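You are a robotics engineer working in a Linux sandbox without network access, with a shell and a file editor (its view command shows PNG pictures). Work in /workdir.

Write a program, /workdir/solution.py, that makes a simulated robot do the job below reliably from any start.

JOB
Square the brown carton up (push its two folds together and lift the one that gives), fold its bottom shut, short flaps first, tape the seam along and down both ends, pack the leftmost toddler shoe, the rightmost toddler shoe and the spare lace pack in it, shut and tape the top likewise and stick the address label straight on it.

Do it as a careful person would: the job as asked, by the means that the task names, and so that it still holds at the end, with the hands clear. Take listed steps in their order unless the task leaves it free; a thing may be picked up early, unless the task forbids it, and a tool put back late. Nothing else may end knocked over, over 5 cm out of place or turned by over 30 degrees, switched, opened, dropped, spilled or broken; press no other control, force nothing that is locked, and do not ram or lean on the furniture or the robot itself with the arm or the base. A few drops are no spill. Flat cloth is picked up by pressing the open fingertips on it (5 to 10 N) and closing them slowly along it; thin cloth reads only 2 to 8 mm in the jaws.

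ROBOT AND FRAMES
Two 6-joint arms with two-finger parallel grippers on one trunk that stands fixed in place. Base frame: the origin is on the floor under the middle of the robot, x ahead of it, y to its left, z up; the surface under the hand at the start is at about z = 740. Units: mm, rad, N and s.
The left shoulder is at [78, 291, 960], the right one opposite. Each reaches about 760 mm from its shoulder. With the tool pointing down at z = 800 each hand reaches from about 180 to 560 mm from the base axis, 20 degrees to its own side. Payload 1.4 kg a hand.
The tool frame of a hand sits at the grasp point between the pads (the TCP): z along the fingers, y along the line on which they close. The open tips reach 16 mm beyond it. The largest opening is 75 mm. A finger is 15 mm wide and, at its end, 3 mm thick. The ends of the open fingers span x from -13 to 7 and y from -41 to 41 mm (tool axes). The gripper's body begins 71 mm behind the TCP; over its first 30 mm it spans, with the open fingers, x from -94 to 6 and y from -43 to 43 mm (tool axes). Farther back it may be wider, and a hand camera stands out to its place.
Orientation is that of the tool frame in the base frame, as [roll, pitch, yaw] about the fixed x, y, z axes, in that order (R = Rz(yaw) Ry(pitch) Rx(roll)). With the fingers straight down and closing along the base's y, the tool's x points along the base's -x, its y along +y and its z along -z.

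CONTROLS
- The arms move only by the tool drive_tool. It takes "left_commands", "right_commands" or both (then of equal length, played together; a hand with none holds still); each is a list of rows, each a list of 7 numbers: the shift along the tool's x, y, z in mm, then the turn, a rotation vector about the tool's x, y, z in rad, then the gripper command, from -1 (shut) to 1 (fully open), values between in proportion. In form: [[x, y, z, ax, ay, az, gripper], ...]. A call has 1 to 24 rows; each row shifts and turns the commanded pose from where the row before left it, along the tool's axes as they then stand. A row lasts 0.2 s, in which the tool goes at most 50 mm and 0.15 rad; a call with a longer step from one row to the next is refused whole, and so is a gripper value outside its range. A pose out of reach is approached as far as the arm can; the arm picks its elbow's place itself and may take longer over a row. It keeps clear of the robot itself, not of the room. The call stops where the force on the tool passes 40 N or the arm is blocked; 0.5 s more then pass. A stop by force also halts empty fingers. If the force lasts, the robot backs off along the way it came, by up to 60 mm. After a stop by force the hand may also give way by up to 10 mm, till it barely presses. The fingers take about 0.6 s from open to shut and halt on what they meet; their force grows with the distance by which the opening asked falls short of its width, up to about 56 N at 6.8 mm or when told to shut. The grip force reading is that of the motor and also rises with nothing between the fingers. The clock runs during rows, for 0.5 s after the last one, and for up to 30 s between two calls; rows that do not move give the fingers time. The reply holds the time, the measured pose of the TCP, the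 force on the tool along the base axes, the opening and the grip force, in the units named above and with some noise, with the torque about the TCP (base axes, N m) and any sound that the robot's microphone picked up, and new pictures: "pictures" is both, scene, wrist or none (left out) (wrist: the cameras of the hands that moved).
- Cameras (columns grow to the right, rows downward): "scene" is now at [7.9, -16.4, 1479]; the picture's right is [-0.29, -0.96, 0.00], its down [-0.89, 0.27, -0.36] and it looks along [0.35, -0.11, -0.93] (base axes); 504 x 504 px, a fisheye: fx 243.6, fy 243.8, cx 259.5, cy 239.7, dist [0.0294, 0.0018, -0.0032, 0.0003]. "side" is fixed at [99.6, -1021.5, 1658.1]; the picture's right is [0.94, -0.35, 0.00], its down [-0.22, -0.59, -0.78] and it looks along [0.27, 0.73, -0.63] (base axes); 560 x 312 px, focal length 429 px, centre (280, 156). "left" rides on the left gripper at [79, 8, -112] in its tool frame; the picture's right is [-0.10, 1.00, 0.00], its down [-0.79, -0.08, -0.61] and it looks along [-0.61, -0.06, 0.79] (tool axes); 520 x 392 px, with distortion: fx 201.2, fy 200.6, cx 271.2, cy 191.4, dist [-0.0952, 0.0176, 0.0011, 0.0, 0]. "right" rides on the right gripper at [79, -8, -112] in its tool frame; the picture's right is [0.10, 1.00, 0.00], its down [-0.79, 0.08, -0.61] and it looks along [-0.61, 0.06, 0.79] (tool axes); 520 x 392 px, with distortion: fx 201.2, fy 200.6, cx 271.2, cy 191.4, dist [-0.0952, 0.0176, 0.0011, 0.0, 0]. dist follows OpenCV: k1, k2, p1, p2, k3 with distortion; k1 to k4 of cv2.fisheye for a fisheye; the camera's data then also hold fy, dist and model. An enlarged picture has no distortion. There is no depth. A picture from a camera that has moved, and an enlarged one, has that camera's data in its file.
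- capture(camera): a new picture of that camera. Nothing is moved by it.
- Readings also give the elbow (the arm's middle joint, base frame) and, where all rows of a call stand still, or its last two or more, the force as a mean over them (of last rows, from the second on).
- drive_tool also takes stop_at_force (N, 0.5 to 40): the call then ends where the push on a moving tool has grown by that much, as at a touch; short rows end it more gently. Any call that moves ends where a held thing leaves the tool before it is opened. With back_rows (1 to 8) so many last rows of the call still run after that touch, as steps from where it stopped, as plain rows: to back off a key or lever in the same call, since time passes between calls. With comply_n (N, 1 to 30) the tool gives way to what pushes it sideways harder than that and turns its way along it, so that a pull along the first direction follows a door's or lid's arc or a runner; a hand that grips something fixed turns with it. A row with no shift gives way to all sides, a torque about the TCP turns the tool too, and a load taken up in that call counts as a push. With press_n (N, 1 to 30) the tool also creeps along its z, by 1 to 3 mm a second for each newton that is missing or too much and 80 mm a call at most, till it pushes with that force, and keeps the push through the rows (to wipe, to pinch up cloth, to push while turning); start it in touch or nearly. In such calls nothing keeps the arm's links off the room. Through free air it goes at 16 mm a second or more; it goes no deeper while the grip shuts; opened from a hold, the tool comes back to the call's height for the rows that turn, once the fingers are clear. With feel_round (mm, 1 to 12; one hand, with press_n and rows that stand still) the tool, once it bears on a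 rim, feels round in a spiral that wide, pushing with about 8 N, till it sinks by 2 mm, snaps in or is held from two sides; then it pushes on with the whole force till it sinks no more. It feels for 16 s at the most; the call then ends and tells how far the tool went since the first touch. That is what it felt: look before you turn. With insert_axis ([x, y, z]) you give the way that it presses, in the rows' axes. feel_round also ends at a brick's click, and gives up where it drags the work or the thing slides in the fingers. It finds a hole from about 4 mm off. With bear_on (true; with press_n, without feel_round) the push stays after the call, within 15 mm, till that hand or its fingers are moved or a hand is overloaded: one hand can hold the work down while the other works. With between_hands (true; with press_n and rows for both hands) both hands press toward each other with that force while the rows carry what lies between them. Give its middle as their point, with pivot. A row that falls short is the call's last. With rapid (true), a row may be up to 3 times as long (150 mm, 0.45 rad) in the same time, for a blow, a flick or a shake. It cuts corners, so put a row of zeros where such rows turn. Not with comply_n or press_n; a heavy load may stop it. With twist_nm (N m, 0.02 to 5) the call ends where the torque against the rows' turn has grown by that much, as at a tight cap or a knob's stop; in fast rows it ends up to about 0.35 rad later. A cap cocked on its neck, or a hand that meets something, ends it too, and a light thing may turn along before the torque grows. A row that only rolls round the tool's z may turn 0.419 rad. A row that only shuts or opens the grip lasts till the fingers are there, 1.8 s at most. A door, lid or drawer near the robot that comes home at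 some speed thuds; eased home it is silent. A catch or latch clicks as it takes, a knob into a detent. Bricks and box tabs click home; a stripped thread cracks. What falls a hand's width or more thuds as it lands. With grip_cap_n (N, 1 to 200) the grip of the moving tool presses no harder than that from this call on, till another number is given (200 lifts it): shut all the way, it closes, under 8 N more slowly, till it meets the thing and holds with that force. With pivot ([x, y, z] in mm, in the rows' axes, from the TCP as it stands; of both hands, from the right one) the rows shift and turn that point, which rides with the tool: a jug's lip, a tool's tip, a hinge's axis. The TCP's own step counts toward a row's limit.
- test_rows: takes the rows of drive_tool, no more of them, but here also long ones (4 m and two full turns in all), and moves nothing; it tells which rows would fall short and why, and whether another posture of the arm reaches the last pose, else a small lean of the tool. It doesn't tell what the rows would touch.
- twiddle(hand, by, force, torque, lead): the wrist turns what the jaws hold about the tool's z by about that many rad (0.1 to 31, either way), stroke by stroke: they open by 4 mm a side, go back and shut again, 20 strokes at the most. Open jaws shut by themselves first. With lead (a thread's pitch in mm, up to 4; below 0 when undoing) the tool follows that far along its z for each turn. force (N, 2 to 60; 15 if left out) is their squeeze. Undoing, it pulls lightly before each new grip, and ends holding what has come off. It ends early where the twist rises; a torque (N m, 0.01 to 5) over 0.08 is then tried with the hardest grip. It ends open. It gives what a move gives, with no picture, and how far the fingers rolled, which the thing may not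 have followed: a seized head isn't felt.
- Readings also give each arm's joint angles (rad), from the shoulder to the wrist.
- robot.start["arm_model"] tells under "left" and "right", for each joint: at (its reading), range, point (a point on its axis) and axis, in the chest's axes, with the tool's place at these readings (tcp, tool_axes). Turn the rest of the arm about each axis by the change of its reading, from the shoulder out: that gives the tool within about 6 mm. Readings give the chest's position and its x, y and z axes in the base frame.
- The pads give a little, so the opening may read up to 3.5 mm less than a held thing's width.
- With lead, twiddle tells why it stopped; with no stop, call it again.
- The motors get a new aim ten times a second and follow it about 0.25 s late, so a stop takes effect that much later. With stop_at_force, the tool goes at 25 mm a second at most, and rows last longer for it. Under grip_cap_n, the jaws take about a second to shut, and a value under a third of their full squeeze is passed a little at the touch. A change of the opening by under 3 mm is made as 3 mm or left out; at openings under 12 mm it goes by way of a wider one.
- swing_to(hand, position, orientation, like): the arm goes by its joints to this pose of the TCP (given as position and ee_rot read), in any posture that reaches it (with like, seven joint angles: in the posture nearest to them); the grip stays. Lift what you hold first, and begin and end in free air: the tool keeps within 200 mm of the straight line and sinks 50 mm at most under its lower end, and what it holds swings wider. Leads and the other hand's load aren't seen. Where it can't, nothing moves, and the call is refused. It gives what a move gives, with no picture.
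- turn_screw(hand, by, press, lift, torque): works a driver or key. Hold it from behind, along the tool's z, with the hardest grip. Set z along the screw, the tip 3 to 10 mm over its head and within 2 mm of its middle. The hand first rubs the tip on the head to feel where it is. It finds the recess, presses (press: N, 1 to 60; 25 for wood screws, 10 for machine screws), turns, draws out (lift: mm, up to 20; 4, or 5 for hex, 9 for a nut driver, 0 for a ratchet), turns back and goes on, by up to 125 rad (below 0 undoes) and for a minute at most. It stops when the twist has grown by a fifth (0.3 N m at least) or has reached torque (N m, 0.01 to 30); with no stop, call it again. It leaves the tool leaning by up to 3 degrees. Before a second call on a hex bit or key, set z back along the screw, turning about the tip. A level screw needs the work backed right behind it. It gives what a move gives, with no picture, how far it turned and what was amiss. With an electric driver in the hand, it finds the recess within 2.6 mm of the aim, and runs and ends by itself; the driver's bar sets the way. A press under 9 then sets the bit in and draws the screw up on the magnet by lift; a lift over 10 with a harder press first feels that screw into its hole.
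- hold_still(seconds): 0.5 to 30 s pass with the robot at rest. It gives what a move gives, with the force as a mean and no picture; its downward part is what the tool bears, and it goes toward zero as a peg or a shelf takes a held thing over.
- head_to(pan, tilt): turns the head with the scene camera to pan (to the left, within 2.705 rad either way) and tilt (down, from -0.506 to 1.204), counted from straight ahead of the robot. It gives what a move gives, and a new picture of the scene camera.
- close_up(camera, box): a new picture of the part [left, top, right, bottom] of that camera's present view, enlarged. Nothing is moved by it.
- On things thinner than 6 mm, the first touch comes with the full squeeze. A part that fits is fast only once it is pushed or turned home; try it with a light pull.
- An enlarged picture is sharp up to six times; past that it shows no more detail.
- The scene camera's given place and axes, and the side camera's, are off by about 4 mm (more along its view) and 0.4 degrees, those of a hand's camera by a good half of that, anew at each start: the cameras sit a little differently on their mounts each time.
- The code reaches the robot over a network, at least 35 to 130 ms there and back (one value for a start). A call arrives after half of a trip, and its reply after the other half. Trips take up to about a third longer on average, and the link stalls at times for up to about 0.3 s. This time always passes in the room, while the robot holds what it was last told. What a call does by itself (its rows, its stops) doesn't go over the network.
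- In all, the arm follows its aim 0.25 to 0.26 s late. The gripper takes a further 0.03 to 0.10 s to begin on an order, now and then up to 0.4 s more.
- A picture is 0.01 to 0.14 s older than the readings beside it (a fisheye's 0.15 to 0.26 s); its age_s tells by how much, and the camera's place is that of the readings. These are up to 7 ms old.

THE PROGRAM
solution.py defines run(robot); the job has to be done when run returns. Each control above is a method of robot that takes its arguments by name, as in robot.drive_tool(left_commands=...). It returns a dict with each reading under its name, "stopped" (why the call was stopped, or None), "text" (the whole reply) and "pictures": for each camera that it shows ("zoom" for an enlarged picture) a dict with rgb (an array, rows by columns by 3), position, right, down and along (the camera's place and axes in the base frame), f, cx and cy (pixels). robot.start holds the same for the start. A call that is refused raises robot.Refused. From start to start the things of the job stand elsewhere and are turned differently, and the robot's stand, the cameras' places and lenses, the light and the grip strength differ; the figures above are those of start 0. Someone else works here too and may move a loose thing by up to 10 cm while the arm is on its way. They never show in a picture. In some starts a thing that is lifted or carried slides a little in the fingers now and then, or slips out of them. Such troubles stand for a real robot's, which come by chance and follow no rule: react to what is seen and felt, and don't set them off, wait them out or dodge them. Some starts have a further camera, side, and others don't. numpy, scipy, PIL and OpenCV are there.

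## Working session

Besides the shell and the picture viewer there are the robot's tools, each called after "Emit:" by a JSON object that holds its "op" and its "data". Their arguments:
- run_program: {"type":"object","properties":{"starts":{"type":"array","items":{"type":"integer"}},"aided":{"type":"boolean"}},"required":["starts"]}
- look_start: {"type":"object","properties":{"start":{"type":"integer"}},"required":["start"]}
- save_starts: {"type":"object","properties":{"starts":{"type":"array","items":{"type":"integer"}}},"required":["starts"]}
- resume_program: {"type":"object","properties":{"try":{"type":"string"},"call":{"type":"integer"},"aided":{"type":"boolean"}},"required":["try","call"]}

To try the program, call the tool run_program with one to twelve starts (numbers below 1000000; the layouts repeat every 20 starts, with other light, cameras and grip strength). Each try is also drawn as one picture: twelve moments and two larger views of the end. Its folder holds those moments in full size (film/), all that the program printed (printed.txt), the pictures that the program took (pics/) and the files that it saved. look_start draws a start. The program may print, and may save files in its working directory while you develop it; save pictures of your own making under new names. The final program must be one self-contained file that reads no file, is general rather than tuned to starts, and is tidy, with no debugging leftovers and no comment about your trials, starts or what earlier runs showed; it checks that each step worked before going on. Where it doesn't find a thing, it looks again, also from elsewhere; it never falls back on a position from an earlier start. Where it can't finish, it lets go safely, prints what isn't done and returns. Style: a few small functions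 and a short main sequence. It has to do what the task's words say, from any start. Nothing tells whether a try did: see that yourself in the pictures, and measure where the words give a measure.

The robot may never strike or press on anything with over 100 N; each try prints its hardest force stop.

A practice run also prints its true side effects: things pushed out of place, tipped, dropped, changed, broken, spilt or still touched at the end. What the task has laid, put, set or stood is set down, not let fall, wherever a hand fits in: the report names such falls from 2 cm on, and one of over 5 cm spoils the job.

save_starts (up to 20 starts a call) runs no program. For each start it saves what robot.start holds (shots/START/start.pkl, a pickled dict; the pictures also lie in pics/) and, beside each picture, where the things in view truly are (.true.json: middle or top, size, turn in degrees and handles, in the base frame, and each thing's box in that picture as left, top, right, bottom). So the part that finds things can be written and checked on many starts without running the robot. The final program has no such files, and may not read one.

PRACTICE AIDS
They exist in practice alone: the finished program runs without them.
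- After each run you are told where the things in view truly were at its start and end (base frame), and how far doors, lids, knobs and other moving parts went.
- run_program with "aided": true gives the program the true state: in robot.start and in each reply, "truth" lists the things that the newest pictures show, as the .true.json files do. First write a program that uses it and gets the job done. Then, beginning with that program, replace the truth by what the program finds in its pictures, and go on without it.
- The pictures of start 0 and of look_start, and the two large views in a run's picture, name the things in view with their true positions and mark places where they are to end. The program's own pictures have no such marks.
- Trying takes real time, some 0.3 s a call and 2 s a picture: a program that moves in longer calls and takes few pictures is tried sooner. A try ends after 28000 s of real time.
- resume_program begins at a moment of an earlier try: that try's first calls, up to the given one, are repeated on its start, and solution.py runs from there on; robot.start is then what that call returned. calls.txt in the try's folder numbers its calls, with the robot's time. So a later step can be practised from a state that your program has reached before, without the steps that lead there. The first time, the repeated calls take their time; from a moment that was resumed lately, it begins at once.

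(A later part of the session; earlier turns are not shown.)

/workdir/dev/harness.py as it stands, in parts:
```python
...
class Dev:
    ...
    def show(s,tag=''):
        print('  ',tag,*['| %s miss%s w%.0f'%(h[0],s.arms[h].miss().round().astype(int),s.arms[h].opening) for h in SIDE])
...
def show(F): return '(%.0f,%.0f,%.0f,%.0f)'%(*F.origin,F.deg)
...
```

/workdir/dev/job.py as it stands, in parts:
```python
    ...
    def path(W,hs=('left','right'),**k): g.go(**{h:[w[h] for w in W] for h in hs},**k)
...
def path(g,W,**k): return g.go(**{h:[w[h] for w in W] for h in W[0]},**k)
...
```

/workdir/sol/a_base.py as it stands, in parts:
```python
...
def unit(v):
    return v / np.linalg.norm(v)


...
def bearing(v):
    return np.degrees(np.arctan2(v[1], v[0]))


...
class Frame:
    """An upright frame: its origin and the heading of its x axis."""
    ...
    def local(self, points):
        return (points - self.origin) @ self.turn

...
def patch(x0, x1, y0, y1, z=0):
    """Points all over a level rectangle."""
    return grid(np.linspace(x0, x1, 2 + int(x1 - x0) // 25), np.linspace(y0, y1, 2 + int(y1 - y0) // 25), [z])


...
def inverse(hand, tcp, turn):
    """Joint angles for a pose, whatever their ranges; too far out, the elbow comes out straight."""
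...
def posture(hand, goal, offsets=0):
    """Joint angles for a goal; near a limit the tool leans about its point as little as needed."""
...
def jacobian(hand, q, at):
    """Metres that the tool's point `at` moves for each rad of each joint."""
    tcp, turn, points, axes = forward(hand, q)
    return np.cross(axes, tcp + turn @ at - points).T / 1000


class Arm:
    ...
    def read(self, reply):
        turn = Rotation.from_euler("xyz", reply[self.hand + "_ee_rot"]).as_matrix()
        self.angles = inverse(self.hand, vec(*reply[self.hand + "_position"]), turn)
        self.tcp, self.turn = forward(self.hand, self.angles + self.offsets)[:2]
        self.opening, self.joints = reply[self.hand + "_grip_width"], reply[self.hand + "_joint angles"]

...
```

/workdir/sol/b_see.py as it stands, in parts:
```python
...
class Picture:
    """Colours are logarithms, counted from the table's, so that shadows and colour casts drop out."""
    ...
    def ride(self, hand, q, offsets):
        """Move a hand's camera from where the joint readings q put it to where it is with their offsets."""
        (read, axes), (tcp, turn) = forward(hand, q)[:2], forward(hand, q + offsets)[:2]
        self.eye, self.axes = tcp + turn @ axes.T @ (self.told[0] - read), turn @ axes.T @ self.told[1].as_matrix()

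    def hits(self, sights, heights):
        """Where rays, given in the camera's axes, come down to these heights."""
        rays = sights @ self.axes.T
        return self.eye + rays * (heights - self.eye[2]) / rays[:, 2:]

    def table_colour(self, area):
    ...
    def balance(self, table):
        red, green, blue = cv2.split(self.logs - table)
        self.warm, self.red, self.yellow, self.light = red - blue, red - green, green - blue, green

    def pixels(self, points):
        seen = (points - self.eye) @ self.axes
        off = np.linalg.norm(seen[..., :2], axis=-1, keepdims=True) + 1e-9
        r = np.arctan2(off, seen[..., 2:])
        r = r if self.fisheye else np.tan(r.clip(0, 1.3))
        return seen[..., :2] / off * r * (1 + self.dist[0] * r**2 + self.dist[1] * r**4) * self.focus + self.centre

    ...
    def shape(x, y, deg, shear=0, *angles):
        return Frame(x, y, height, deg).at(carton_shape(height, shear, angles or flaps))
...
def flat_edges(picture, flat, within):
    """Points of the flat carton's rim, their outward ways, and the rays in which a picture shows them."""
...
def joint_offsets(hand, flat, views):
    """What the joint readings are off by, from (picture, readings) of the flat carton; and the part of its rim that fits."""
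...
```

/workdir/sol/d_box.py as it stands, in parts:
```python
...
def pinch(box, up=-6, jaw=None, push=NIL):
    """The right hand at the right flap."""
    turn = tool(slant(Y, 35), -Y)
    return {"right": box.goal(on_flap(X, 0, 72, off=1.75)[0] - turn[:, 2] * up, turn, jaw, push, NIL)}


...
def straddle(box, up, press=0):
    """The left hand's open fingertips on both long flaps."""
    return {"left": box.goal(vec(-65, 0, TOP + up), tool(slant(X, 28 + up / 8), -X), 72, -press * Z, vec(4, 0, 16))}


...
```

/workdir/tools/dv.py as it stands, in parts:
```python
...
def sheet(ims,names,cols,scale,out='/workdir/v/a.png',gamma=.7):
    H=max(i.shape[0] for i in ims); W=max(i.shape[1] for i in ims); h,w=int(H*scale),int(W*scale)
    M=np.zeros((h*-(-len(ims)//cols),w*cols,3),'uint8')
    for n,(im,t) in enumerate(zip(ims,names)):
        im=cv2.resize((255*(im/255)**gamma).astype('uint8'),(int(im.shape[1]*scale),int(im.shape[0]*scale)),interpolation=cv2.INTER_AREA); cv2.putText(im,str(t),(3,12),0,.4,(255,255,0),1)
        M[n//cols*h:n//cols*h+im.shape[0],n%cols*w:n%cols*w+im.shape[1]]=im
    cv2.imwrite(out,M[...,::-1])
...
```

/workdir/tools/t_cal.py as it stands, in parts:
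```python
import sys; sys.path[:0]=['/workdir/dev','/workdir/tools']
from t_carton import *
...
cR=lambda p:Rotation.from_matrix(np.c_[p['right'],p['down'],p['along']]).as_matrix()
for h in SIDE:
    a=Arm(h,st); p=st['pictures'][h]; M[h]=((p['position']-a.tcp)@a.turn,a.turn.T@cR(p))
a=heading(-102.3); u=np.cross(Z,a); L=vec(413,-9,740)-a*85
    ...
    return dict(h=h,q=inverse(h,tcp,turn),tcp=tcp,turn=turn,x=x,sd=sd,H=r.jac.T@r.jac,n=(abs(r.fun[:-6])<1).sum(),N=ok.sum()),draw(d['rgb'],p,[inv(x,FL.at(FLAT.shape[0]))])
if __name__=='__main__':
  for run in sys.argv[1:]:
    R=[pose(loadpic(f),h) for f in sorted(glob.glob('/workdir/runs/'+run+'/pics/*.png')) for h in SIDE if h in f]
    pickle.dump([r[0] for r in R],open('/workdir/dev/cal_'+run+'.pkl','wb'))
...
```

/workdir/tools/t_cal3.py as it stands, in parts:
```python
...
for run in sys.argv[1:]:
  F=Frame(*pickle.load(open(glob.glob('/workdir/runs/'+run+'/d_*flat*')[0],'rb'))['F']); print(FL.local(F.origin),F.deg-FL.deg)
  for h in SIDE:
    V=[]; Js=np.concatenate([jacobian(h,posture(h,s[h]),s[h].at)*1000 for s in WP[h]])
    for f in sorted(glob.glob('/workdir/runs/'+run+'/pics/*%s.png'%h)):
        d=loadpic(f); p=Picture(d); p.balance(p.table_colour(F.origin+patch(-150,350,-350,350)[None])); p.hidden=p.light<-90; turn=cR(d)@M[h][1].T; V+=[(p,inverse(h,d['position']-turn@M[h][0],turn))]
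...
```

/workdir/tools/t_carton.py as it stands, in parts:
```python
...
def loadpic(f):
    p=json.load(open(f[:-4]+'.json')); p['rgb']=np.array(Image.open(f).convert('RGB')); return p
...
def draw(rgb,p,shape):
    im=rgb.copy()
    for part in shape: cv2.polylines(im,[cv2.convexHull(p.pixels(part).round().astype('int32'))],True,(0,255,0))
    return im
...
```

Emit:
{"op": "run_program", "data": {"starts": [21,30,22,23], "aided": true}}

```text
start 21: the program ran to its end; ended at 601 s after 320 calls; force stops 0; side effects: none; picture: runs/091_start21/film.png
truly, at the start (base frame, mm): toddler shoe middle [593.0, 121.0, 771.0], turned -120.0 degrees; brown carton inside top [451.0, -115.0, 828.0], turned -148.0 degrees; toddler shoe middle [548.0, 36.0, 771.0], turned -142.0 degrees; spare lace pack middle [519.0, 246.0, 754.0], turned -28.0 degrees; address label middle [738.0, 28.0, 815.0], turned -142.0 degrees; brown carton back bottom flap middle [281.0, -163.0, 752.0], turned to 0.0 degrees (shut 90.0, open 0.0); brown carton right bottom flap middle [253.0, -185.0, 745.0], turned to -0.0 degrees (shut 90.0, open 0.0); brown carton back wall middle [331.0, -243.0, 752.0], turned to 178.0 degrees (shut 90.0, open 0.0); brown carton front bottom flap middle [425.0, -73.0, 742.0], turned to 0.0 degrees (shut 90.0, open 0.0); brown carton back top flap middle [381.0, -323.0, 752.0], turned to 0.0 degrees (shut 90.0, open 0.0); brown carton left bottom flap middle [457.0, -58.0, 749.0], turned to 0.0 degrees (shut 90.0, open 0.0); brown carton left wall middle [505.0, -134.0, 749.0], turned to 2.0 degrees (shut 90.0, open 0.0); brown carton front top flap middle [525.0, -233.0, 742.0], turned to 0.0 degrees (shut 90.0, open 0.0);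 brown carton left top flap middle [552.0, -211.0, 749.0], turned to 0.0 degrees (shut 90.0, open 0.0)
truly, at the end (base frame, mm): brown carton middle [322.0, -181.0, 792.0], turned 130.0 degrees; toddler shoe middle [593.0, 121.0, 771.0], turned -120.0 degrees; brown carton inside top [388.0, -125.0, 748.0], turned 130.0 degrees; toddler shoe middle [548.0, 36.0, 771.0], turned -142.0 degrees; spare lace pack middle [519.0, 246.0, 754.0], turned -28.0 degrees; address label middle [738.0, 28.0, 815.0], turned -142.0 degrees; red tape gun middle [326.0, -560.0, 769.0], turned 39.0 degrees; shoe wipe middle [149.0, -724.0, 747.0], its own corners [[143.0, -716.0, 749.0], [143.0, -727.0, 744.0], [155.0, -735.0, 746.0], [156.0, -727.0, 741.0]], 49% lying open; brown carton right top flap middle [308.0, -30.0, 882.0], turned to 0.9 degrees (shut 90.0, open 0.0); brown carton front top flap middle [322.0, -181.0, 886.0], turned to -0.1 degrees (shut 90.0, open 0.0); brown carton right wall middle [308.0, -29.0, 792.0], turned to 87.8 degrees (shut 90.0, open 0.0); brown carton back top flap middle [450.0, -64.0, 886.0], turned to 1.0 degrees (shut 90.0, open 0.0); yellow tub middle [243.0, -859.0, 767.0], turned -33.0 degrees; brown carton left top flap middle [465.0, -215.0, 882.0], turned to -0.2 degrees (shut 90.0, open 0.0)
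truly, parts that move: brown carton back bottom flap turns from 90 (shut) to 0 (open) degrees: 0 at the start, -30.4 to 90.3 on the way, 90.2 at the end; brown carton right bottom flap turns from 90 (shut) to 0 (open) degrees: -0 at the start, -2 to 159 on the way, 90 at the end; brown carton back wall turns from 90 (shut) to 0 (open) degrees: 178 at the start, 45 to 178 on the way, 92.2 at the end; brown carton front bottom flap turns from 90 (shut) to 0 (open) degrees: 0 at the start, -0.1 to 90.4 on the way, 90.2 at the end; brown carton back top flap turns from 90 (shut) to 0 (open) degrees: 0 at the start, 0 to 3.7 on the way, 1 at the end; brown carton left bottom flap turns from 90 (shut) to 0 (open) degrees: 0 at the start, 0 to 159.6 on the way, 90.5 at the end; brown carton left wall turns from 90 (shut) to 0 (open) degrees: 2 at the start, 2 to 135 on the way, 87.8 at the end; brown carton front top flap turns from 90 (shut) to 0 (open) degrees: 0 at the start, -1.9 to 0.9 on the way, -0.1 at the end
   z label err [-0. -5. -0.]  q1.25/0.65
== 0look_round: call 8 t6
   left [-0.1 -0.7  0.9  1.1  1.3 -2.6] 0.87
== 1calibrate: call 21 t27
   right [-1.5 -1.1 -0.2  2.1 -0.7 -3.9] 0.68
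== 2calibrate: call 36 t55
   span 16.5 -21.471242637500893
   box (362,-172,828,-87) th87 
== 3square_up: call 75 t160
   ! 86 left hand out of reach, approached as far as the arm can: row 1 (row 1: the arm can't take that pose from this posture; short by 0.0 mm and 0.07 rad)
   box (413,-173,876,-49) th72 
== 4stand_up: call 90 t191
   box (408,-193,877,-37) th80 bb-9
   box (430,-183,876,-47) th89 bb-9 lb26 ERR [7. 1.] 1 q1.00/0.77
    > (427,-182,877,-46) th88 bb-9 lb156
== 5fold_left_flap: call 122 t250
   box (426,-182,876,-47) th88 bb-9 lb89
    > (429,-188,878,-44) th88 bb-9 lb89 rb100
    > (426,-184,876,-43) th88 bb-9 lb160 rb159
== 6fold_right_flap: call 149 t295
   box (418,-185,876,-47) th88 lb101 rb102
   box (419,-184,877,-46) th88 lb96 rb96
   box (421,-185,877,-49) th89 lb94 rb91
   box (424,-183,877,-48) th88 lb94 rb91
    > (428,-193,891,-49) th88 bb78 lb94 rb91
    > (432,-188,876,-48) th90 bb44 lb94 rb91
== 7roll_flap: call 169 t333
   box (432,-188,876,-48) th90 lb94 rb91
   box (430,-192,876,-48) th89 bb44 lb94 rb91 q1.00/0.79
   box (430,-187,876,-50) th89 bb44 lb94 rb91 q1.00/0.80
    > (448,-178,890,-49) th88 bb44 fb80 lb95 rb91
    > (440,-177,876,-49) th88 bb44 fb45 lb94 rb91
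== 8roll_flap: call 187 t368
   box (440,-177,876,-49) th88 fb45 rb91
   r tape gun err [-17.  -0.   1.] 
    > (442,-176,876,-49) th88 bb90 fb90 lb94 rb91
   roller off -5 err 9 m0.56
   ! 267 heard: snap
    > (442,-176,876,-49) th88 bb90 fb90 lb94 rb91
    > (442,-176,876,-49) th88 bb90 fb90 lb94 rb91
    > (442,-176,876,-49) th88 bb90 fb90 lb94 rb91
   box (441,-176,876,-49) th88 fb90 rb91
   tape 1.0
== 9tape: call 285 t539
    > c [ 440. -176.  877.] phi 0 b 0
    > c [ 416. -154.  916.] phi 87 b -2
    > c [ 452. -198.  865.] phi 92 b 0
   box (453,-201,864,-146) th88 fb90 lb92 ERR [-2.  1.] -85
   tape 0.0
== 10turn_on_end: call 302 t570
   box (453,-201,864,-146) th88 fb90 lb92 ERR [-1. -0.] -86
    > c [ 455. -198.  864.] phi 90 b 0
    > c [ 386. -122.  792.] phi -180 b -0
   box (386,-122,792,-50) th88 
   tape 0.0
TROUBLE the carton hasn't turned
    > (386,-122,792,-50) th88

start 30: the program ran to its end; ended at 581 s after 305 calls; force stops 0; side effects: none; picture: runs/091_start30/film.png
truly, at the start (base frame, mm): brown carton middle [375.0, -5.0, 742.0], turned -102.0 degrees; toddler shoe middle [574.0, 270.0, 771.0], turned -112.0 degrees; brown carton inside top [331.0, 4.0, 828.0], turned -102.0 degrees; toddler shoe middle [498.0, 157.0, 771.0], turned -126.0 degrees; spare lace pack middle [444.0, 300.0, 754.0], turned -126.0 degrees; address label middle [642.0, 90.0, 815.0], turned -144.0 degrees; brown carton front bottom flap middle [283.0, 14.0, 742.0], turned to 0.0 degrees (shut 90.0, open 0.0); brown carton left bottom flap middle [294.0, 48.0, 749.0], turned to 0.0 degrees (shut 90.0, open 0.0); brown carton back bottom flap middle [247.0, -152.0, 752.0], turned to 0.0 degrees (shut 90.0, open 0.0); brown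 carton left wall middle [382.0, 29.0, 749.0], turned to 2.0 degrees (shut 90.0, open 0.0); brown carton back wall middle [339.0, -171.0, 752.0], turned to 178.0 degrees (shut 90.0, open 0.0); brown carton right bottom flap middle [243.0, -187.0, 745.0], turned to -0.0 degrees (shut 90.0, open 0.0); brown carton right wall middle [331.0, -206.0, 745.0], turned to 2.0 degrees (shut 90.0, open 0.0); brown carton front top flap middle [466.0, -25.0, 742.0], turned to 0.0 degrees (shut 90.0, open 0.0); brown carton left top flap middle [470.0, 10.0, 749.0], turned to 0.0 degrees (shut 90.0, open 0.0); brown carton back top flap middle [431.0, -191.0, 752.0], turned to 0.0 degrees (shut 90.0, open 0.0)
truly, at the end (base frame, mm): brown carton middle [352.0, -124.0, 792.0], turned 138.0 degrees; toddler shoe middle [574.0, 270.0, 771.0], turned -112.0 degrees; brown carton inside top [410.0, -59.0, 748.0], turned 138.0 degrees; toddler shoe middle [498.0, 157.0, 771.0], turned -126.0 degrees; spare lace pack middle [444.0, 300.0, 754.0], turned -126.0 degrees; address label middle [642.0, 90.0, 815.0], turned -144.0 degrees; shoe wipe middle [118.0, -632.0, 747.0], its own corners [[113.0, -623.0, 749.0], [113.0, -635.0, 744.0], [125.0, -642.0, 746.0], [126.0, -634.0, 741.0]], 49% lying open; brown carton right top flap middle [317.0, 23.0, 882.0], turned to 1.3 degrees (shut 90.0, open 0.0); red tape gun middle [352.0, -398.0, 769.0], turned 38.0 degrees; yellow tub middle [214.0, -766.0, 767.0], turned -33.0 degrees; brown carton right wall middle [317.0, 24.0, 792.0], turned to 87.8 degrees (shut 90.0, open 0.0); brown carton back top flap middle [463.0, 10.0, 886.0], turned to -0.4 degrees (shut 90.0, open 0.0); unlaced sneaker middle [18.0, -801.0, 800.0], turned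 147.0 degrees; brown carton right bottom flap middle [350.0, -4.0, 746.0], turned to 90.0 degrees (shut 90.0, open 0.0)
truly, parts that move: brown carton front bottom flap turns from 90 (shut) to 0 (open) degrees: 0 at the start, 0 to 90.4 on the way, 90.3 at the end; brown carton left bottom flap turns from 90 (shut) to 0 (open) degrees: 0 at the start, 0 to 161 on the way, 91.1 at the end; brown carton back bottom flap turns from 90 (shut) to 0 (open) degrees: 0 at the start, -29.4 to 90.3 on the way, 90.3 at the end; brown carton left wall turns from 90 (shut) to 0 (open) degrees: 2 at the start, 2 to 135 on the way, 87.8 at the end; brown carton back wall turns from 90 (shut) to 0 (open) degrees: 178 at the start, 45 to 178 on the way, 92.2 at the end; brown carton right bottom flap turns from 90 (shut) to 0 (open) degrees: -0 at the start, -0.3 to 159.9 on the way, 90 at the end; brown carton right wall turns from 90 (shut) to 0 (open) degrees: 2 at the start, 2 to 135 on the way, 87.8 at the end; brown carton front top flap turns from 90 (shut) to 0 (open) degrees: 0 at the start, -0.5 to 1.4 on the way, 0.9 at the end
== 0look_round: call 8 t6
   left [ 0.9 -0.1  1.  -1.5  1.3 -1.7] 0.88
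== 1calibrate: call 21 t27
   right [-1.1 -0.5 -0.8  2.6 -0.5 -0.2] 0.83
== 2calibrate: call 36 t55
   span 16.5 -19.127834269573327
   box (319,-28,829,-92) th89 
== 3square_up: call 71 t149
   box (319,-28,829,-92) th89  ERR [ 7. -3.] -1
   box (435,-87,876,-39) th75 bb-8
== 4stand_up: call 83 t178
   box (442,-120,877,-32) th83 bb-8
   box (458,-108,877,-40) th90 bb-9 lb20 q1.00/0.76
    > (457,-110,877,-40) th90 bb-9 lb160
== 5fold_left_flap: call 115 t237
   box (456,-110,876,-40) th90 bb-9 lb90
    > (454,-110,877,-38) th88 bb-9 lb90 rb101
    > (456,-114,876,-35) th89 bb-9 lb161 rb160
== 6fold_right_flap: call 143 t283
   box (448,-117,876,-39) th88 lb102
   box (448,-116,877,-39) th88 lb95 rb92
   box (452,-108,877,-41) th88 lb95 rb92
    > (456,-113,881,-42) th88 bb82 lb95 rb92
    > (455,-111,876,-42) th90 bb46 lb95 rb92
== 7roll_flap: call 160 t318
   box (455,-111,876,-41) th89 lb95
   box (453,-113,876,-41) th89 bb46 lb95 rb92 q1.00/0.78
   box (458,-106,877,-43) th89 bb46 lb95 rb92 q1.00/0.77
    > (466,-98,880,-41) th88 bb46 fb82 lb95 rb92
    > (462,-99,876,-41) th88 bb46 fb46 lb95 rb92
== 8roll_flap: call 177 t352
   box (461,-101,876,-43) th90 lb95 ERR [2. 0.] 3
   box (461,-101,876,-43) th90 lb95 ERR [3. 0.] 3
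   r tape gun err [-9. -7. -1.] 
    > (463,-99,876,-41) th88 bb90 fb89 lb95 rb92
   roller off 6 err 11 m0.62
   ! 257 heard: snap
    > (474,-98,876,-36) th88 bb90 fb90 lb95 rb92
    > (474,-98,876,-36) th88 bb90 fb90 lb95 rb92
    > (474,-98,876,-36) th88 bb90 fb90 lb95 rb92
   box (472,-100,876,-38) th90 lb95 ERR [ 4. -0.] 3
   tape 1.0
== 9tape: call 273 t520
   box (472,-100,876,-38) th90 lb95 ERR [2. 0.] 2
    > c [473. -98. 876.] phi 0 b -0
    > c [448. -83. 909.] phi 79 b 1
    > c [ 476. -116.  864.] phi 90 b 0
   box (452,-95,896,-124) th104  ERR [32. -2.] 82
   tape 0.0
== 10turn_on_end: call 288 t550
   box (452,-95,896,-124) th104  ERR [32. -1.] 82
    > c [ 477. -116.  864.] phi 90 b 0
    > c [408. -57. 793.] phi -180 b 0
   box (407,-57,792,-42) th88 rb90
   tape 0.0
TROUBLE the carton hasn't turned
    > (407,-57,792,-42) th88 rb90

start 22: the program ran to its end; ended at 189 s after 102 calls; force stops 1, the hardest at 40 N; side effects: shoe carton back is still touched; picture: runs/091_start22/film.png
truly, at the start (base frame, mm): toddler shoe middle [526.0, -23.0, 771.0], turned -140.0 degrees; brown carton inside top [263.0, -156.0, 828.0], turned -143.0 degrees; toddler shoe middle [455.0, -77.0, 771.0], turned -146.0 degrees; spare lace pack middle [412.0, 104.0, 754.0], turned 46.0 degrees; address label middle [584.0, -180.0, 815.0], turned -143.0 degrees; brown carton left top flap middle [372.0, -241.0, 749.0], turned to 0.0 degrees (shut 90.0, open 0.0); brown carton left wall middle [318.0, -170.0, 749.0], turned to 2.0 degrees (shut 90.0, open 0.0); brown carton front top flap middle [347.0, -266.0, 742.0], turned to 0.0 degrees (shut 90.0, open 0.0); brown carton left bottom flap middle [263.0, -98.0, 749.0], turned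 to 0.0 degrees (shut 90.0, open 0.0); brown carton front bottom flap middle [233.0, -116.0, 742.0], turned to 0.0 degrees (shut 90.0, open 0.0); brown carton back top flap middle [212.0, -369.0, 752.0], turned to 0.0 degrees (shut 90.0, open 0.0); brown carton back wall middle [155.0, -294.0, 752.0], turned to 178.0 degrees (shut 90.0, open 0.0); brown carton back bottom flap middle [98.0, -220.0, 752.0], turned to 0.0 degrees (shut 90.0, open 0.0); label feeder middle [599.0, -201.0, 777.0], turned -143.0 degrees; carton leaflet middle [482.0, -583.0, 873.0], turned -143.0 degrees
truly, at the end (base frame, mm): brown carton middle [310.0, -220.0, 746.0], turned -91.0 degrees; toddler shoe middle [526.0, -23.0, 771.0], turned -140.0 degrees; brown carton inside top [265.0, -222.0, 832.0], turned -91.0 degrees; toddler shoe middle [459.0, -75.0, 771.0], turned -141.0 degrees; spare lace pack middle [412.0, 104.0, 754.0], turned 46.0 degrees; address label middle [584.0, -180.0, 815.0], turned -143.0 degrees; brown carton left top flap middle [400.0, -186.0, 754.0], turned to 0.4 degrees (shut 90.0, open 0.0); brown carton back wall middle [308.0, -390.0, 750.0], turned to 178.0 degrees (shut 90.0, open 0.0); brown carton front top flap middle [404.0, -221.0, 746.0], turned to -0.0 degrees (shut 90.0, open 0.0); brown carton left wall middle [310.0, -185.0, 754.0], turned to 2.0 degrees (shut 90.0, open 0.0); brown carton back top flap middle [402.0, -391.0, 751.0], turned to -1.3 degrees (shut 90.0, open 0.0); brown carton back bottom flap middle [214.0, -389.0, 750.0], turned to 0.0 degrees (shut 90.0, open 0.0); brown carton left bottom flap middle [220.0, -184.0, 754.0], turned to 0.3 degrees (shut 90.0, open 0.0); label feeder middle [599.0, -201.0, 777.0], turned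 -143.0 degrees; brown carton front bottom flap middle [216.0, -219.0, 746.0], turned to 0.0 degrees (shut 90.0, open 0.0); carton leaflet middle [493.0, -592.0, 873.0], turned -144.0 degrees
truly, parts that move: brown carton left top flap turns from 90 (shut) to 0 (open) degrees: 0 at the start, 0 to 0.4 on the way, 0.4 at the end; brown carton left wall turns from 90 (shut) to 0 (open) degrees: 2 at the start, 2 to 2 on the way, 2 at the end; brown carton front top flap turns from 90 (shut) to 0 (open) degrees: 0 at the start, -0.1 to 0 on the way, -0 at the end; brown carton left bottom flap turns from 90 (shut) to 0 (open) degrees: 0 at the start, 0 to 0.3 on the way, 0.3 at the end; brown carton front bottom flap turns from 90 (shut) to 0 (open) degrees: 0 at the start, 0 to 0 on the way, 0 at the end; brown carton back top flap turns from 90 (shut) to 0 (open) degrees: 0 at the start, -1.3 to 0.5 on the way, -1.3 at the end; brown carton back wall turns from 90 (shut) to 0 (open) degrees: 178 at the start, 178 to 178 on the way, 178 at the end; brown carton back bottom flap turns from 90 (shut) to 0 (open) degrees: 0 at the start, 0 to 0 on the way, 0 at the end
   z label err [-1. -3. -1.]  q1.28/0.60
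   z tape gun err [4. 3. 2.]  q0.74/0.00
   z tape gun err [6. 5. 2.]  q0.74/0.00
   r tape gun err [-28. -24.  -0.] 
== 0look_round: call 11 t9
   left [ 0.1 -0.6  0.2  2.5  2.1  0.9] 0.94
== 1calibrate: call 24 t30
   right [-2.9 -0.7 -3.3  7.5 -1.  -4.7] 0.63
== 2calibrate: call 39 t59
   ! 102 stops so far: 1, the hardest at 40 N stopped in row 4 (right hand): the force on the tool passed its limit at 40 N (the readings are from after the st
TROUBLE stopped in row 4 (right hand): the force on the tool passed its limit at 40 N (the readings are from after the stop); the commanded pose is now the measured one

start 23: the program ran to its end; ended at 534 s after 289 calls; force stops 0; side effects: none; picture: runs/091_start23/film.png
truly, at the start (base frame, mm): brown carton middle [405.0, -44.0, 742.0], turned -102.0 degrees; toddler shoe middle [570.0, 231.0, 771.0], turned -128.0 degrees; brown carton inside top [362.0, -34.0, 828.0], turned -102.0 degrees; toddler shoe middle [501.0, 129.0, 771.0], turned -113.0 degrees; spare lace pack middle [434.0, 261.0, 754.0], turned -31.0 degrees; address label middle [673.0, 30.0, 815.0], turned -102.0 degrees; red tape gun middle [242.0, -484.0, 769.0], turned 49.0 degrees; brown carton left bottom flap middle [325.0, 9.0, 749.0], turned to 0.0 degrees (shut 90.0, open 0.0); brown carton right wall middle [362.0, -244.0, 745.0], turned to 2.0 degrees (shut 90.0, open 0.0); brown carton right bottom flap middle [274.0, -225.0, 745.0], turned to -0.0 degrees (shut 90.0, open 0.0); brown carton left wall middle [413.0, -9.0, 749.0], turned to 2.0 degrees (shut 90.0, open 0.0); brown carton back wall middle [369.0, -210.0, 752.0], turned to 178.0 degrees (shut 90.0, open 0.0); brown carton back bottom flap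 middle [278.0, -190.0, 752.0], turned to 0.0 degrees (shut 90.0, open 0.0); brown carton front bottom flap middle [313.0, -24.0, 742.0], turned to 0.0 degrees (shut 90.0, open 0.0); shoe wipe middle [165.0, -674.0, 747.0], its own corners [[159.0, -665.0, 749.0], [160.0, -677.0, 744.0], [172.0, -684.0, 746.0], [173.0, -676.0, 741.0]], 49% lying open; brown carton back top flap middle [461.0, -230.0, 752.0], turned to 0.0 degrees (shut 90.0, open 0.0)
truly, at the end (base frame, mm): brown carton middle [348.0, -222.0, 863.0], turned 51.0 degrees; toddler shoe middle [570.0, 231.0, 771.0], turned -128.0 degrees; brown carton inside top [437.0, -182.0, 866.0], turned 51.0 degrees; toddler shoe middle [501.0, 129.0, 771.0], turned -113.0 degrees; spare lace pack middle [434.0, 261.0, 754.0], turned -31.0 degrees; address label middle [673.0, 30.0, 815.0], turned -102.0 degrees; brown carton left wall middle [400.0, -157.0, 985.0], turned to 88.0 degrees (shut 90.0, open 0.0); brown carton left top flap middle [330.0, -101.0, 984.0], turned to 1.7 degrees (shut 90.0, open 0.0); brown carton front top flap middle [275.0, -162.0, 863.0], turned to 0.4 degrees (shut 90.0, open 0.0); brown carton left bottom flap middle [435.0, -186.0, 942.0], turned to 91.8 degrees (shut 90.0, open 0.0); brown carton front bottom flap middle [414.0, -220.0, 865.0], turned to 90.3 degrees (shut 90.0, open 0.0); brown carton back bottom flap middle [469.0, -152.0, 862.0], turned to 90.2 degrees (shut 90.0, open 0.0); brown carton back wall middle [457.0, -86.0, 864.0], turned to 92.0 degrees (shut 90.0, open 0.0); brown carton back top flap middle [384.0, -28.0, 864.0], turned to 0.8 degrees (shut 90.0, open 0.0); brown carton right wall middle [405.0, -151.0, 742.0], turned to 88.0 degrees (shut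 90.0, open 0.0); brown carton right top flap middle [335.0, -94.0, 743.0], turned to 1.0 degrees (shut 90.0, open 0.0)
truly, parts that move: brown carton left bottom flap turns from 90 (shut) to 0 (open) degrees: 0 at the start, 0 to 159.3 on the way, 91.8 at the end; brown carton right wall turns from 90 (shut) to 0 (open) degrees: 2 at the start, 2 to 88.8 on the way, 88 at the end; brown carton right bottom flap turns from 90 (shut) to 0 (open) degrees: -0 at the start, -2.3 to 159.7 on the way, 90 at the end; brown carton left wall turns from 90 (shut) to 0 (open) degrees: 2 at the start, 2 to 135 on the way, 88 at the end; brown carton back wall turns from 90 (shut) to 0 (open) degrees: 178 at the start, 45 to 178 on the way, 92 at the end; brown carton back bottom flap turns from 90 (shut) to 0 (open) degrees: 0 at the start, -29.5 to 90.3 on the way, 90.2 at the end; brown carton front bottom flap turns from 90 (shut) to 0 (open) degrees: 0 at the start, -0.6 to 90.4 on the way, 90.3 at the end; brown carton back top flap turns from 90 (shut) to 0 (open) degrees: 0 at the start, 0 to 4.9 on the way, 0.8 at the end
== 0look_round: call 8 t6
   left [ 0.7 -0.1  0.3 -1.   3.3 -0.7] 0.82
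== 1calibrate: call 21 t26
   right [-0.7 -1.2  0.6 -0.7  1.3  2.3] 0.77
== 2calibrate: call 36 t54
   span 16.5 -22.826930209364775
   box (328,-84,829,-87) th88 
== 3square_up: call 65 t132
   box (409,-169,876,-47) th75 
== 4stand_up: call 78 t161
   box (406,-190,877,-36) th79 bb-9
   box (429,-179,877,-47) th89 bb-9 lb24 ERR [8. 2.] 0 q1.00/0.76
    > (424,-179,877,-46) th88 bb-9 lb158
== 5fold_left_flap: call 109 t216
   box (422,-177,876,-46) th88 bb-9 lb90
    > (420,-178,876,-45) th88 bb-9 lb89 rb101
    > (416,-182,876,-42) th88 bb-9 lb159 rb160
== 6fold_right_flap: call 135 t259
   box (409,-182,876,-45) th88 lb100 rb100
   box (406,-186,877,-45) th88 lb94 rb92
   box (418,-186,876,-49) th88 lb94 rb92
   box (424,-182,876,-49) th88 lb94 rb92
    > (432,-184,883,-48) th88 bb82 lb94 rb92
    > (435,-178,876,-48) th89 bb46 lb94 rb92
== 7roll_flap: call 156 t297
   box (435,-179,876,-48) th89 rb92
   box (430,-184,877,-47) th88 bb46 lb94 rb92 q1.00/0.79
    > (438,-182,884,-47) th89 bb46 fb81 lb94 rb92
    > (437,-180,876,-47) th88 bb46 fb46 lb94 rb92
== 8roll_flap: call 171 t330
   box (437,-180,876,-47) th88 fb46 rb92
   r tape gun err [-4.  1. -1.] 
    > (446,-171,876,-49) th88 bb90 fb88 lb94 rb92
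   roller off 4 err 9 m0.65
   ! 234 heard: snap
   ! 251 heard: snap
    > (464,-170,876,-41) th88 bb90 fb90 lb94 rb92
    > (464,-172,876,-41) th88 bb90 fb90 lb94 rb92
    > (464,-172,876,-41) th88 bb90 fb90 lb94 rb92
   box (464,-172,876,-41) th87 fb90
   tape ................#################################################################..###..
== 9tape: call 265 t491
    > c [ 462. -173.  876.] phi -0 b 0
    > c [ 389. -154.  864.] phi 90 b 0
    > c [ 389. -154.  864.] phi 90 b 0
   box (401,-154,864,-124) th88 fb90 lb92 ERR [-2.  0.] 84
   tape 0.0
== 10turn_on_end: call 280 t521
   box (401,-154,864,-124) th88 fb90 lb92 ERR [-1.  0.] 84
   ! 282 right hand out of reach, approached as far as the arm can: row 18 (row 18: the arm would meet the robot's body; short by 5.0 mm and 0.035 rad)
TROUBLE the right hand missed the flap
    > (402,-154,864,-130) th88 bb90 fb90 lb92
```

```bash
cd /workdir; cat > tools/t_cal4.py <<'E'
import sys; sys.path[:0]=['/workdir/dev','/workdir/tools']
from t_cal import *
def load(run,h):
    F=Frame(*pickle.load(open(sorted(glob.glob('/workdir/runs/'+run+'/d_*flat*'))[0],'rb'))['F']); V=[];I=[]
    for f in [f for f in sorted(glob.glob('/workdir/runs/'+run+'/pics/*%s.png'%h)) if abs(loadpic(f)['position'][2]-1060)<12][:len(VIEWS[h])]:
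        d=loadpic(f); p=Picture(d); p.balance(p.table_colour(F.origin+patch(-150,350,-350,350)[None])); p.hidden=p.light<-90; turn=cR(d)@M[h][1].T; V+=[(p,inverse(h,d['position']-turn@M[h][0],turn))]; I+=[d['rgb']]
    return F,V,I
if __name__=='__main__':
  ims=[]
  for a in sys.argv[1:]:
    run,h=a.split(':'); F,V,I=load(run,h); o,m=joint_offsets(h,F,V); print(a,show(F),np.degrees(o),m)
    for (p,q),im in zip(V,I):
        im=draw(im,p,[F.at(FLAT.shape[0])]); P_,O,Sg=flat_edges(p,F,20)
        for u in p.pixels(p.hits(Sg,P_[:,2:])): cv2.circle(im,tuple(u.round().astype(int)),3,(255,0,0),-1)
        ims+=[im]
  sheet(ims,range(99),5,.6)
E
python3 tools/t_cal4.py 091_start22:right 091_start21:right 091_start21:left
```

```text
091_start22:right (217,-246,740,-143) [-2.9 -0.6 -3.4  7.6 -1.  -4.7] 0.6178010471204188
091_start21:right (400,-201,740,-148) [-1.3 -1.1 -0.2  2.1 -0.7 -4.1] 0.6777777777777778
091_start21:left (400,-201,740,-148) [-0.1 -0.7  0.9  1.2  1.3 -2.6] 0.8688524590163934
```

View /workdir/v/a.png

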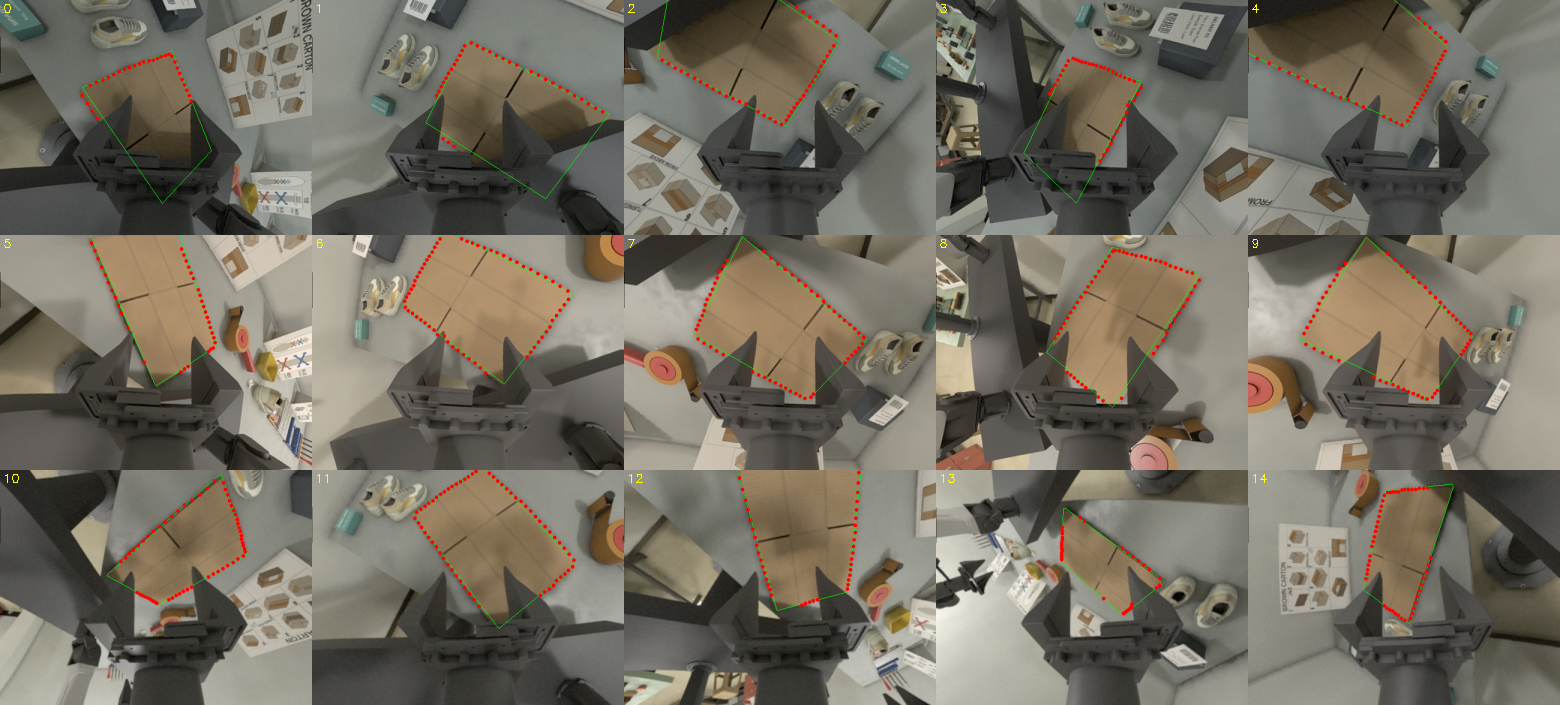

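```bash
cd /workdir; cat > tools/t_cal5.py <<'E'
from t_cal4 import *
def fit(h,F,V,model):
    o,_=joint_offsets(h,F,V); lik=np.r_[np.radians([1,1,1,3,3,3]),np.array([6,6,.7,1.5])*('f' in model),np.r_[2.3,2.3,4.5,[.004]*3]*('c' in model),3*('z' in model)]+1e-9; x=np.r_[o/lik[:6],np.zeros(11)]
    edges=[flat_edges(p,F,20) for p,_ in V]
    def mis(x):
        v=x*lik; G=Frame(*F.origin+[v[6],v[7],v[16]],F.deg+v[8]); gaps=[]
        for (p,q),(P,O,Sg) in zip(V,edges):
            p.ride(h,q,v[:6]); p.eye=p.eye+p.axes@v[10:13]; p.axes=p.axes@Rotation.from_rotvec(v[13:16]).as_matrix(); Q=G.at(F.local(P)); gaps+=[*(((p.hits(Sg,Q[:,2:])-Q)*O).sum(1)-v[9])]
        return np.r_[np.arcsinh(np.array(gaps)/1.5),1.5*x]
    r=least_squares(mis,x); v=r.x*lik; return v,np.mean(abs(r.fun)<1),np.median(abs(np.sinh(r.fun[:-17])*1.5))
b=Frame(430,-180,876,-48)
for run in sys.argv[1:]:
  k=int(run.split('start')[1])%20
  for h in SIDE:
    for m in('','f','fc'):
        F,V,I=load(run,h); v,a,md=fit(h,F,V,m); g=(straddle(b,0) if h=='left' else pinch(b))[h]; q=posture(h,g)
        print(run[-2:],h[0],'%-3s'%m,'%.2f %.1f'%(a,md),np.degrees(v[:6]),'tcp',(jacobian(h,q,g.at)@v[:6]*1000).round(),'flat err',np.r_[F.origin[:2],F.deg]+v[6:9]-LAY[k]['flat'][0],'%.1f'%v[9],v[10:13] if 'c' in m else '')
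E
python3 tools/t_cal5.py 090_start3 091_start23 091_start21 091_start22 091_start30
```

```text
t3 l     0.54 1.6 [ 0.6  0.2  0.3 -1.1  3.1 -1. ] tcp [ 6.  0. -1.] flat err [ 1.6 -2.7  0. ] 0.0 
t3 l f   0.54 1.6 [ 0.2 -0.2  0.7 -1.3  3.3 -2.2] tcp [10.  4. -0.] flat err [ 6.6  2.7 -0.7] 1.6 
t3 l fc  0.62 1.2 [ 0.1  0.1  0.3 -0.6  3.4 -2.6] tcp [10.  6. -1.] flat err [ 5.7  6.3 -1. ] -0.2 [-0.3  2.2  3.1]
t3 r     0.54 1.6 [-0.2 -1.2  0.1  0.1  1.5  3. ] tcp [-3. -4.  7.] flat err [ 1.6 -2.7  0. ] 0.0 
t3 r f   0.53 1.7 [ 0.  -1.1  0.   0.1  1.4  3.4] tcp [-3. -2.  7.] flat err [ 1.5 -0.4 -0.2] -0.4 
t3 r fc  0.55 1.5 [ 0.  -1.   0.2  0.2  1.4  3.4] tcp [-3. -2.  5.] flat err [-0.7 -1.6 -0.1] -0.2 [ 0.2  4.  -1.2]
23 l     0.54 1.6 [ 0.7 -0.1  0.2 -1.   3.3 -0.7] tcp [ 5. -0.  1.] flat err [ 3.  -3.   0.1] -0.0 
23 l f   0.57 1.5 [ 0.4 -0.3  0.6 -1.   3.4 -1.7] tcp [8. 4. 1.] flat err [ 5.9  3.4 -0.5] 0.8 
23 l fc  0.63 1.2 [ 0.2 -0.1  0.  -0.2  3.4 -2.2] tcp [9. 6. 1.] flat err [ 6.4  5.8 -0.8] -0.1 [0.1 1.9 2. ]
23 r     0.52 1.6 [-0.7 -1.2  0.6 -0.7  1.3  2.2] tcp [-1. -8.  6.] flat err [ 3.  -3.   0.1] -0.0 
23 r f   0.50 1.8 [ 0.  -0.6  0.3 -0.5  1.   3.5] tcp [-1. -1.  3.] flat err [-0.3  1.9 -0.5] -1.2 
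23 r fc  0.54 1.6 [-0.  -1.   0.5 -0.1  1.4  3.4] tcp [-3. -2.  4.] flat err [-0.6 -1.5 -0.1] 0.0 [ 1.2  4.1 -0.1]
21 l     0.61 1.5 [-0.1 -0.7  0.9  1.2  1.3 -2.6] tcp [ 1. 11. -1.] flat err [-2.8 -2.9 -0.2] -0.0 
21 l f   0.62 1.3 [-0.  -0.3  1.   1.2  1.1 -2.4] tcp [-1. 10. -4.] flat err [-8.  -0.4  0.2] -2.6 
21 l fc  0.65 1.4 [-0.3 -0.1  0.7  1.4  1.  -2.9] tcp [ 2. 12. -4.] flat err [-5.1 -0.7 -0.2] -0.1 [ 0.2  1.1 -5.3]
21 r     0.45 2.5 [-1.3 -1.1 -0.1  2.  -0.7 -4.2] tcp [ -5. -11.   7.] flat err [-2.8 -2.9 -0.2] 0.0 
21 r f   0.48 1.9 [-1.2 -1.4  0.6  1.8 -0.5 -4.1] tcp [ -7. -10.   5.] flat err [-8.4 -6.   0.4] 0.4 
21 r fc  0.57 1.4 [-1.6 -1.9  1.5  1.  -0.4 -4.9] tcp [ -7. -14.   5.] flat err [-6.7 -7.4  0.8] 0.2 [-1.1 -0.5 -0.3]
22 l     0.63 1.5 [ 0.1 -0.6  0.2  2.5  2.1  0.9] tcp [-3. 12.  1.] flat err [-4.8 -3.9 -0.3] -0.0 
22 l f   0.68 1.1 [ 0.  -0.4  0.3  2.7  2.1  0.7] tcp [-3. 13. -2.] flat err [-6.3  1.7 -0.4] -1.2 
22 l fc  0.69 1.1 [-0.1 -0.3 -0.1  3.1  2.   0.4] tcp [-2. 15. -1.] flat err [-5.9  1.5 -0.5] -0.5 [ 0.4  0.9 -0.7]
22 r     0.40 3.4 [-2.9 -0.7 -3.3  7.6 -1.  -4.7] tcp [-14. -23.  15.] flat err [-4.8 -3.9 -0.3] -0.0 
22 r f   0.60 1.3 [-1.4 -1.3  0.9  4.2 -0.6 -3.6] tcp [-18. -11.  -1.] flat err [-20.   -3.3   0. ] -0.9 
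22 r fc  0.62 1.3 [-1.3 -0.7  0.4  4.7 -0.5 -3.5] tcp [-18. -11.  -3.] flat err [-19.9  -4.6   0.1] -1.7 [0.4 0.9 2.2]
30 l     0.60 1.5 [ 0.9 -0.1  1.  -1.5  1.3 -1.7] tcp [-1. -4. -2.] flat err [-1.8 -4.  -1.3] -0.0 
30 l f   0.61 1.5 [ 0.8  0.1  0.9 -1.3  1.2 -1.7] tcp [-0. -3. -4.] flat err [-2.6 -1.5 -1. ] -0.8 
30 l fc  0.62 1.3 [ 0.7  0.5 -0.1 -0.2  1.3 -1.8] tcp [-0. -1. -4.] flat err [-2.   0.5 -1.2] -2.3 [0.3 2.  3.3]
30 r     0.57 1.6 [-1.1 -0.5 -0.9  2.6 -0.5 -0.2] tcp [-7. -7.  5.] flat err [-1.8 -4.  -1.3] -0.0 
30 r f   0.52 1.8 [-0.3 -0.6 -0.2  2.2 -0.7  0.7] tcp [-9. -0.  4.] flat err [-5.8 -0.5 -1.6] -0.5 
30 r fc  0.66 1.1 [-0.9 -1.5  1.5  0.6 -0.8 -0.5] tcp [-8. -5.  2.] flat err [-6.  -2.2 -1.1] -0.2 [-0.8  1.  -3.6]
```

```bash
cd /workdir; cat > tools/t_cal6.py <<'E'
from t_cal4 import *
def fit(h,F,T,V,zs=15):
    o,_=joint_offsets(h,F,V); lik=np.r_[np.radians([1.5,1.5,1.5,3,3,3]),15,15,zs,1.,2,2,3,[.003]*3]+1e-9; x=np.r_[o/lik[:6],np.zeros(10)]
    def mis(x):
        v=x*lik; gaps=[]
        for (p,q),(P,O,Sg) in zip(V,edges):
            p.ride(h,q,v[:6]); p.eye=p.eye+p.axes@v[10:13]+v[6:9]; p.axes=p.axes@Rotation.from_rotvec(v[13:16]).as_matrix(); gaps+=[*(((p.hits(Sg,P[:,2:])-P)*O).sum(1)-v[9])]
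        return np.r_[np.arcsinh(np.array(gaps)/1.5),1.5*x]
    for it in range(2):
        edges=[flat_edges(p,T,25) for p,_ in V]; r=least_squares(mis,x); x=r.x
    return x*lik,np.mean(abs(r.fun)<1),np.median(abs(np.sinh(r.fun[:-16])*1.5))
def tflat(run):
    T={}
    for f in sorted(glob.glob('/workdir/runs/'+run+'/d_*flat*'))[:2]: T.update({t['name']:t for t in pickle.load(open(f,'rb'))['truth']})
    g=lambda n:vec(*T['brown carton '+n]['centre']); a=unit(np.mean([g('back '+n)-g('left '+n) for n in('wall','top flap','bottom flap') if 'brown carton back '+n in T and 'brown carton left '+n in T and (n=='wall' or all('brown carton %s %s flap'%(s,e) in T for s in('left','back') for e in('top','bottom')))],0)*[1,1,0])
    c=(g('left wall')+120*a+g('back wall')-85*a)/2; return Frame(*c[:2],740,bearing(a))
if __name__=='__main__':
 for run in sys.argv[1:]:
  for h in SIDE:
        F,V,I=load(run,h); T=tflat(run); v,a,md=fit(h,F,T,V); q=inverse(h,vec(295,157*SIDE[h],990),HANGING)
        print(run[-2:],h[0],'%.2f %.1f'%(a,md),np.degrees(v[:6]),'J0',(jacobian(h,q,NIL)@v[:6]*1000).round(),'-shift',-v[6:9],'%.1f'%v[9],v[10:13],'head err',F.origin[:2]-T.origin[:2],'%.1f'%(F.deg-T.deg))
E
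python3 tools/t_cal6.py 090_start3 091_start23 091_start21 091_start22 091_start30
```

```text
numpy/_core/fromnumeric.py:3860: RuntimeWarning: Mean of empty slice.
  return _methods._mean(a, axis=axis, dtype=dtype,
numpy/_core/_methods.py:144: RuntimeWarning: invalid value encountered in scalar divide
  ret = ret.dtype.type(ret / rcount)
Traceback (most recent call last):
  File "/workdir/tools/t_cal6.py", line 20, in <module>
    F,V,I=load(run,h); T=tflat(run); v,a,md=fit(h,F,T,V); q=inverse(h,vec(295,157*SIDE[h],990),HANGING)
                         ~~~~~^^^^^
  File "/workdir/tools/t_cal6.py", line 15, in tflat
    g=lambda n:vec(*T['brown carton '+n]['centre']); a=unit(np.mean([g('back '+n)-g('left '+n) for n in('wall','top flap','bottom flap') if 'brown carton back '+n in T and 'brown carton left '+n in T and (n=='wall' or all('brown carton %s %s flap'%(s,e) in T for s in('left','back') for e in('top','bottom')))],0)*[1,1,0])
                                                            ~~~~~~~~~~~~~~~~~~~~~~~~~~~~~~~~~~~~~~~~~~~~~~~~~~~~~~~~~~~~~~~~~~~~~~~~~~~~~~~~~~~~~~~~~~~~~~~~~~~~~~~~~~~~~~~~~~~~~~~~~~~~~~~~~~~~~~~~~~~~~~~~~~~~~~~~~~~~~~~~~~~~~~~~~~~~~~~~~~~~~~~~~~~~~~~~~~~~~~~~~~~~~~~~~~~~~~~~~~~~~~~~~~~~~~~~~~~~~~~~~~~~~~~~~~~~~^~~~~~~~
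TypeError: can't multiply sequence by non-int of type 'numpy.float64'
```

```bash
cd /workdir; python3 - <<'E'
s=open('tools/t_cal6.py').read(); i=s.index('def tflat'); j=s.index("if __name__")
s=s[:i]+'''def tflat(run):
    k=int(run.split('start')[1])%20; x,y,d=LAY[k]['flat'][0]; return Frame(x,y,740,{3:-102.2,1:-148,2:-142.7,10:-102.2}.get(k,d))
'''+s[j:]; open('tools/t_cal6.py','w').write(s)
E
python3 tools/t_cal6.py 090_start3 091_start23 091_start21 091_start22 091_start30 2>&1 | cut -c1-200
```

```text
t3 l 0.61 1.3 [-0.5  0.9  0.4 -1.2  3.5 -2.5] J0 [10. 11. -8.] -shift [11.8 10.5 -7.5] -0.3 [-0.5  1.5  3.6] head err [ 1.6 -2.7] 0.2
t3 r 0.56 1.7 [ 0.4 -0.2  2.  -2.5  1.2  3.6] J0 [ 3.  2. -9.] -shift [ -1.3   1.1 -11.3] -0.0 [-1.   3.  -1.9] head err [ 1.6 -2.7] 0.2
23 l 0.65 1.2 [-0.2  0.8  0.  -0.8  3.5 -1.9] J0 [ 8. 10. -5.] -shift [10.2  8.5 -6.9] -0.4 [-0.2  1.1  2.7] head err [ 3. -3.] 0.3
23 r 0.56 1.5 [ 0.6 -0.2  2.5 -3.   1.2  3.7] J0 [  2.   3. -11.] -shift [ -2.5   2.2 -11.1] -0.1 [ 0.   3.5 -0.8] head err [ 3. -3.] 0.3
21 l 0.62 1.1 [-0.4 -0.1  0.8  1.2  1.  -2.8] J0 [-5. 10. -2.] -shift [-4.  -0.4 -1.5] -0.3 [ 0.4  0.6 -4. ] head err [-2.8 -2.9] -0.2
21 r 0.62 1.1 [-2.3 -1.2  4.5 -3.2 -0.8 -5.1] J0 [  0. -14. -14.] -shift [ -3.   -8.9 -15.3] -0.5 [-1.1 -0.9 -0.4] head err [-2.8 -2.9] -0.2
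22 l 0.67 1.2 [-0.8  0.  -0.2  3.1  2.   0.5] J0 [-6. 14.  2.] -shift [ 0.7  3.9 -2. ] -0.6 [ 0.5  0.8 -1.4] head err [-4.8 -3.9] -0.6
22 r 0.63 1.2 [-0.9 -0.5  1.7  2.8 -0.6 -3.4] J0 [-15. -13.  -2.] -shift [-19.9  -2.1  -8.2] -0.6 [0.6 0.3 0.1] head err [-4.8 -3.9] -0.6
30 l 0.69 1.2 [ 0.4  2.   0.4 -1.8  1.6 -0.7] J0 [  7.  -0. -12.] -shift [ -0.5   1.7 -13.9] -1.6 [-0.1  1.5  2.9] head err [-1.8 -4. ] -1.1
30 r 0.66 1.0 [ 0.1 -1.6  1.8  0.4 -0.8 -0.4] J0 [-10.  -2.   1.] -shift [-9.6  2.5 -0.7] -0.4 [-1.3  0.5 -3.8] head err [-1.8 -4. ] -1.1
```

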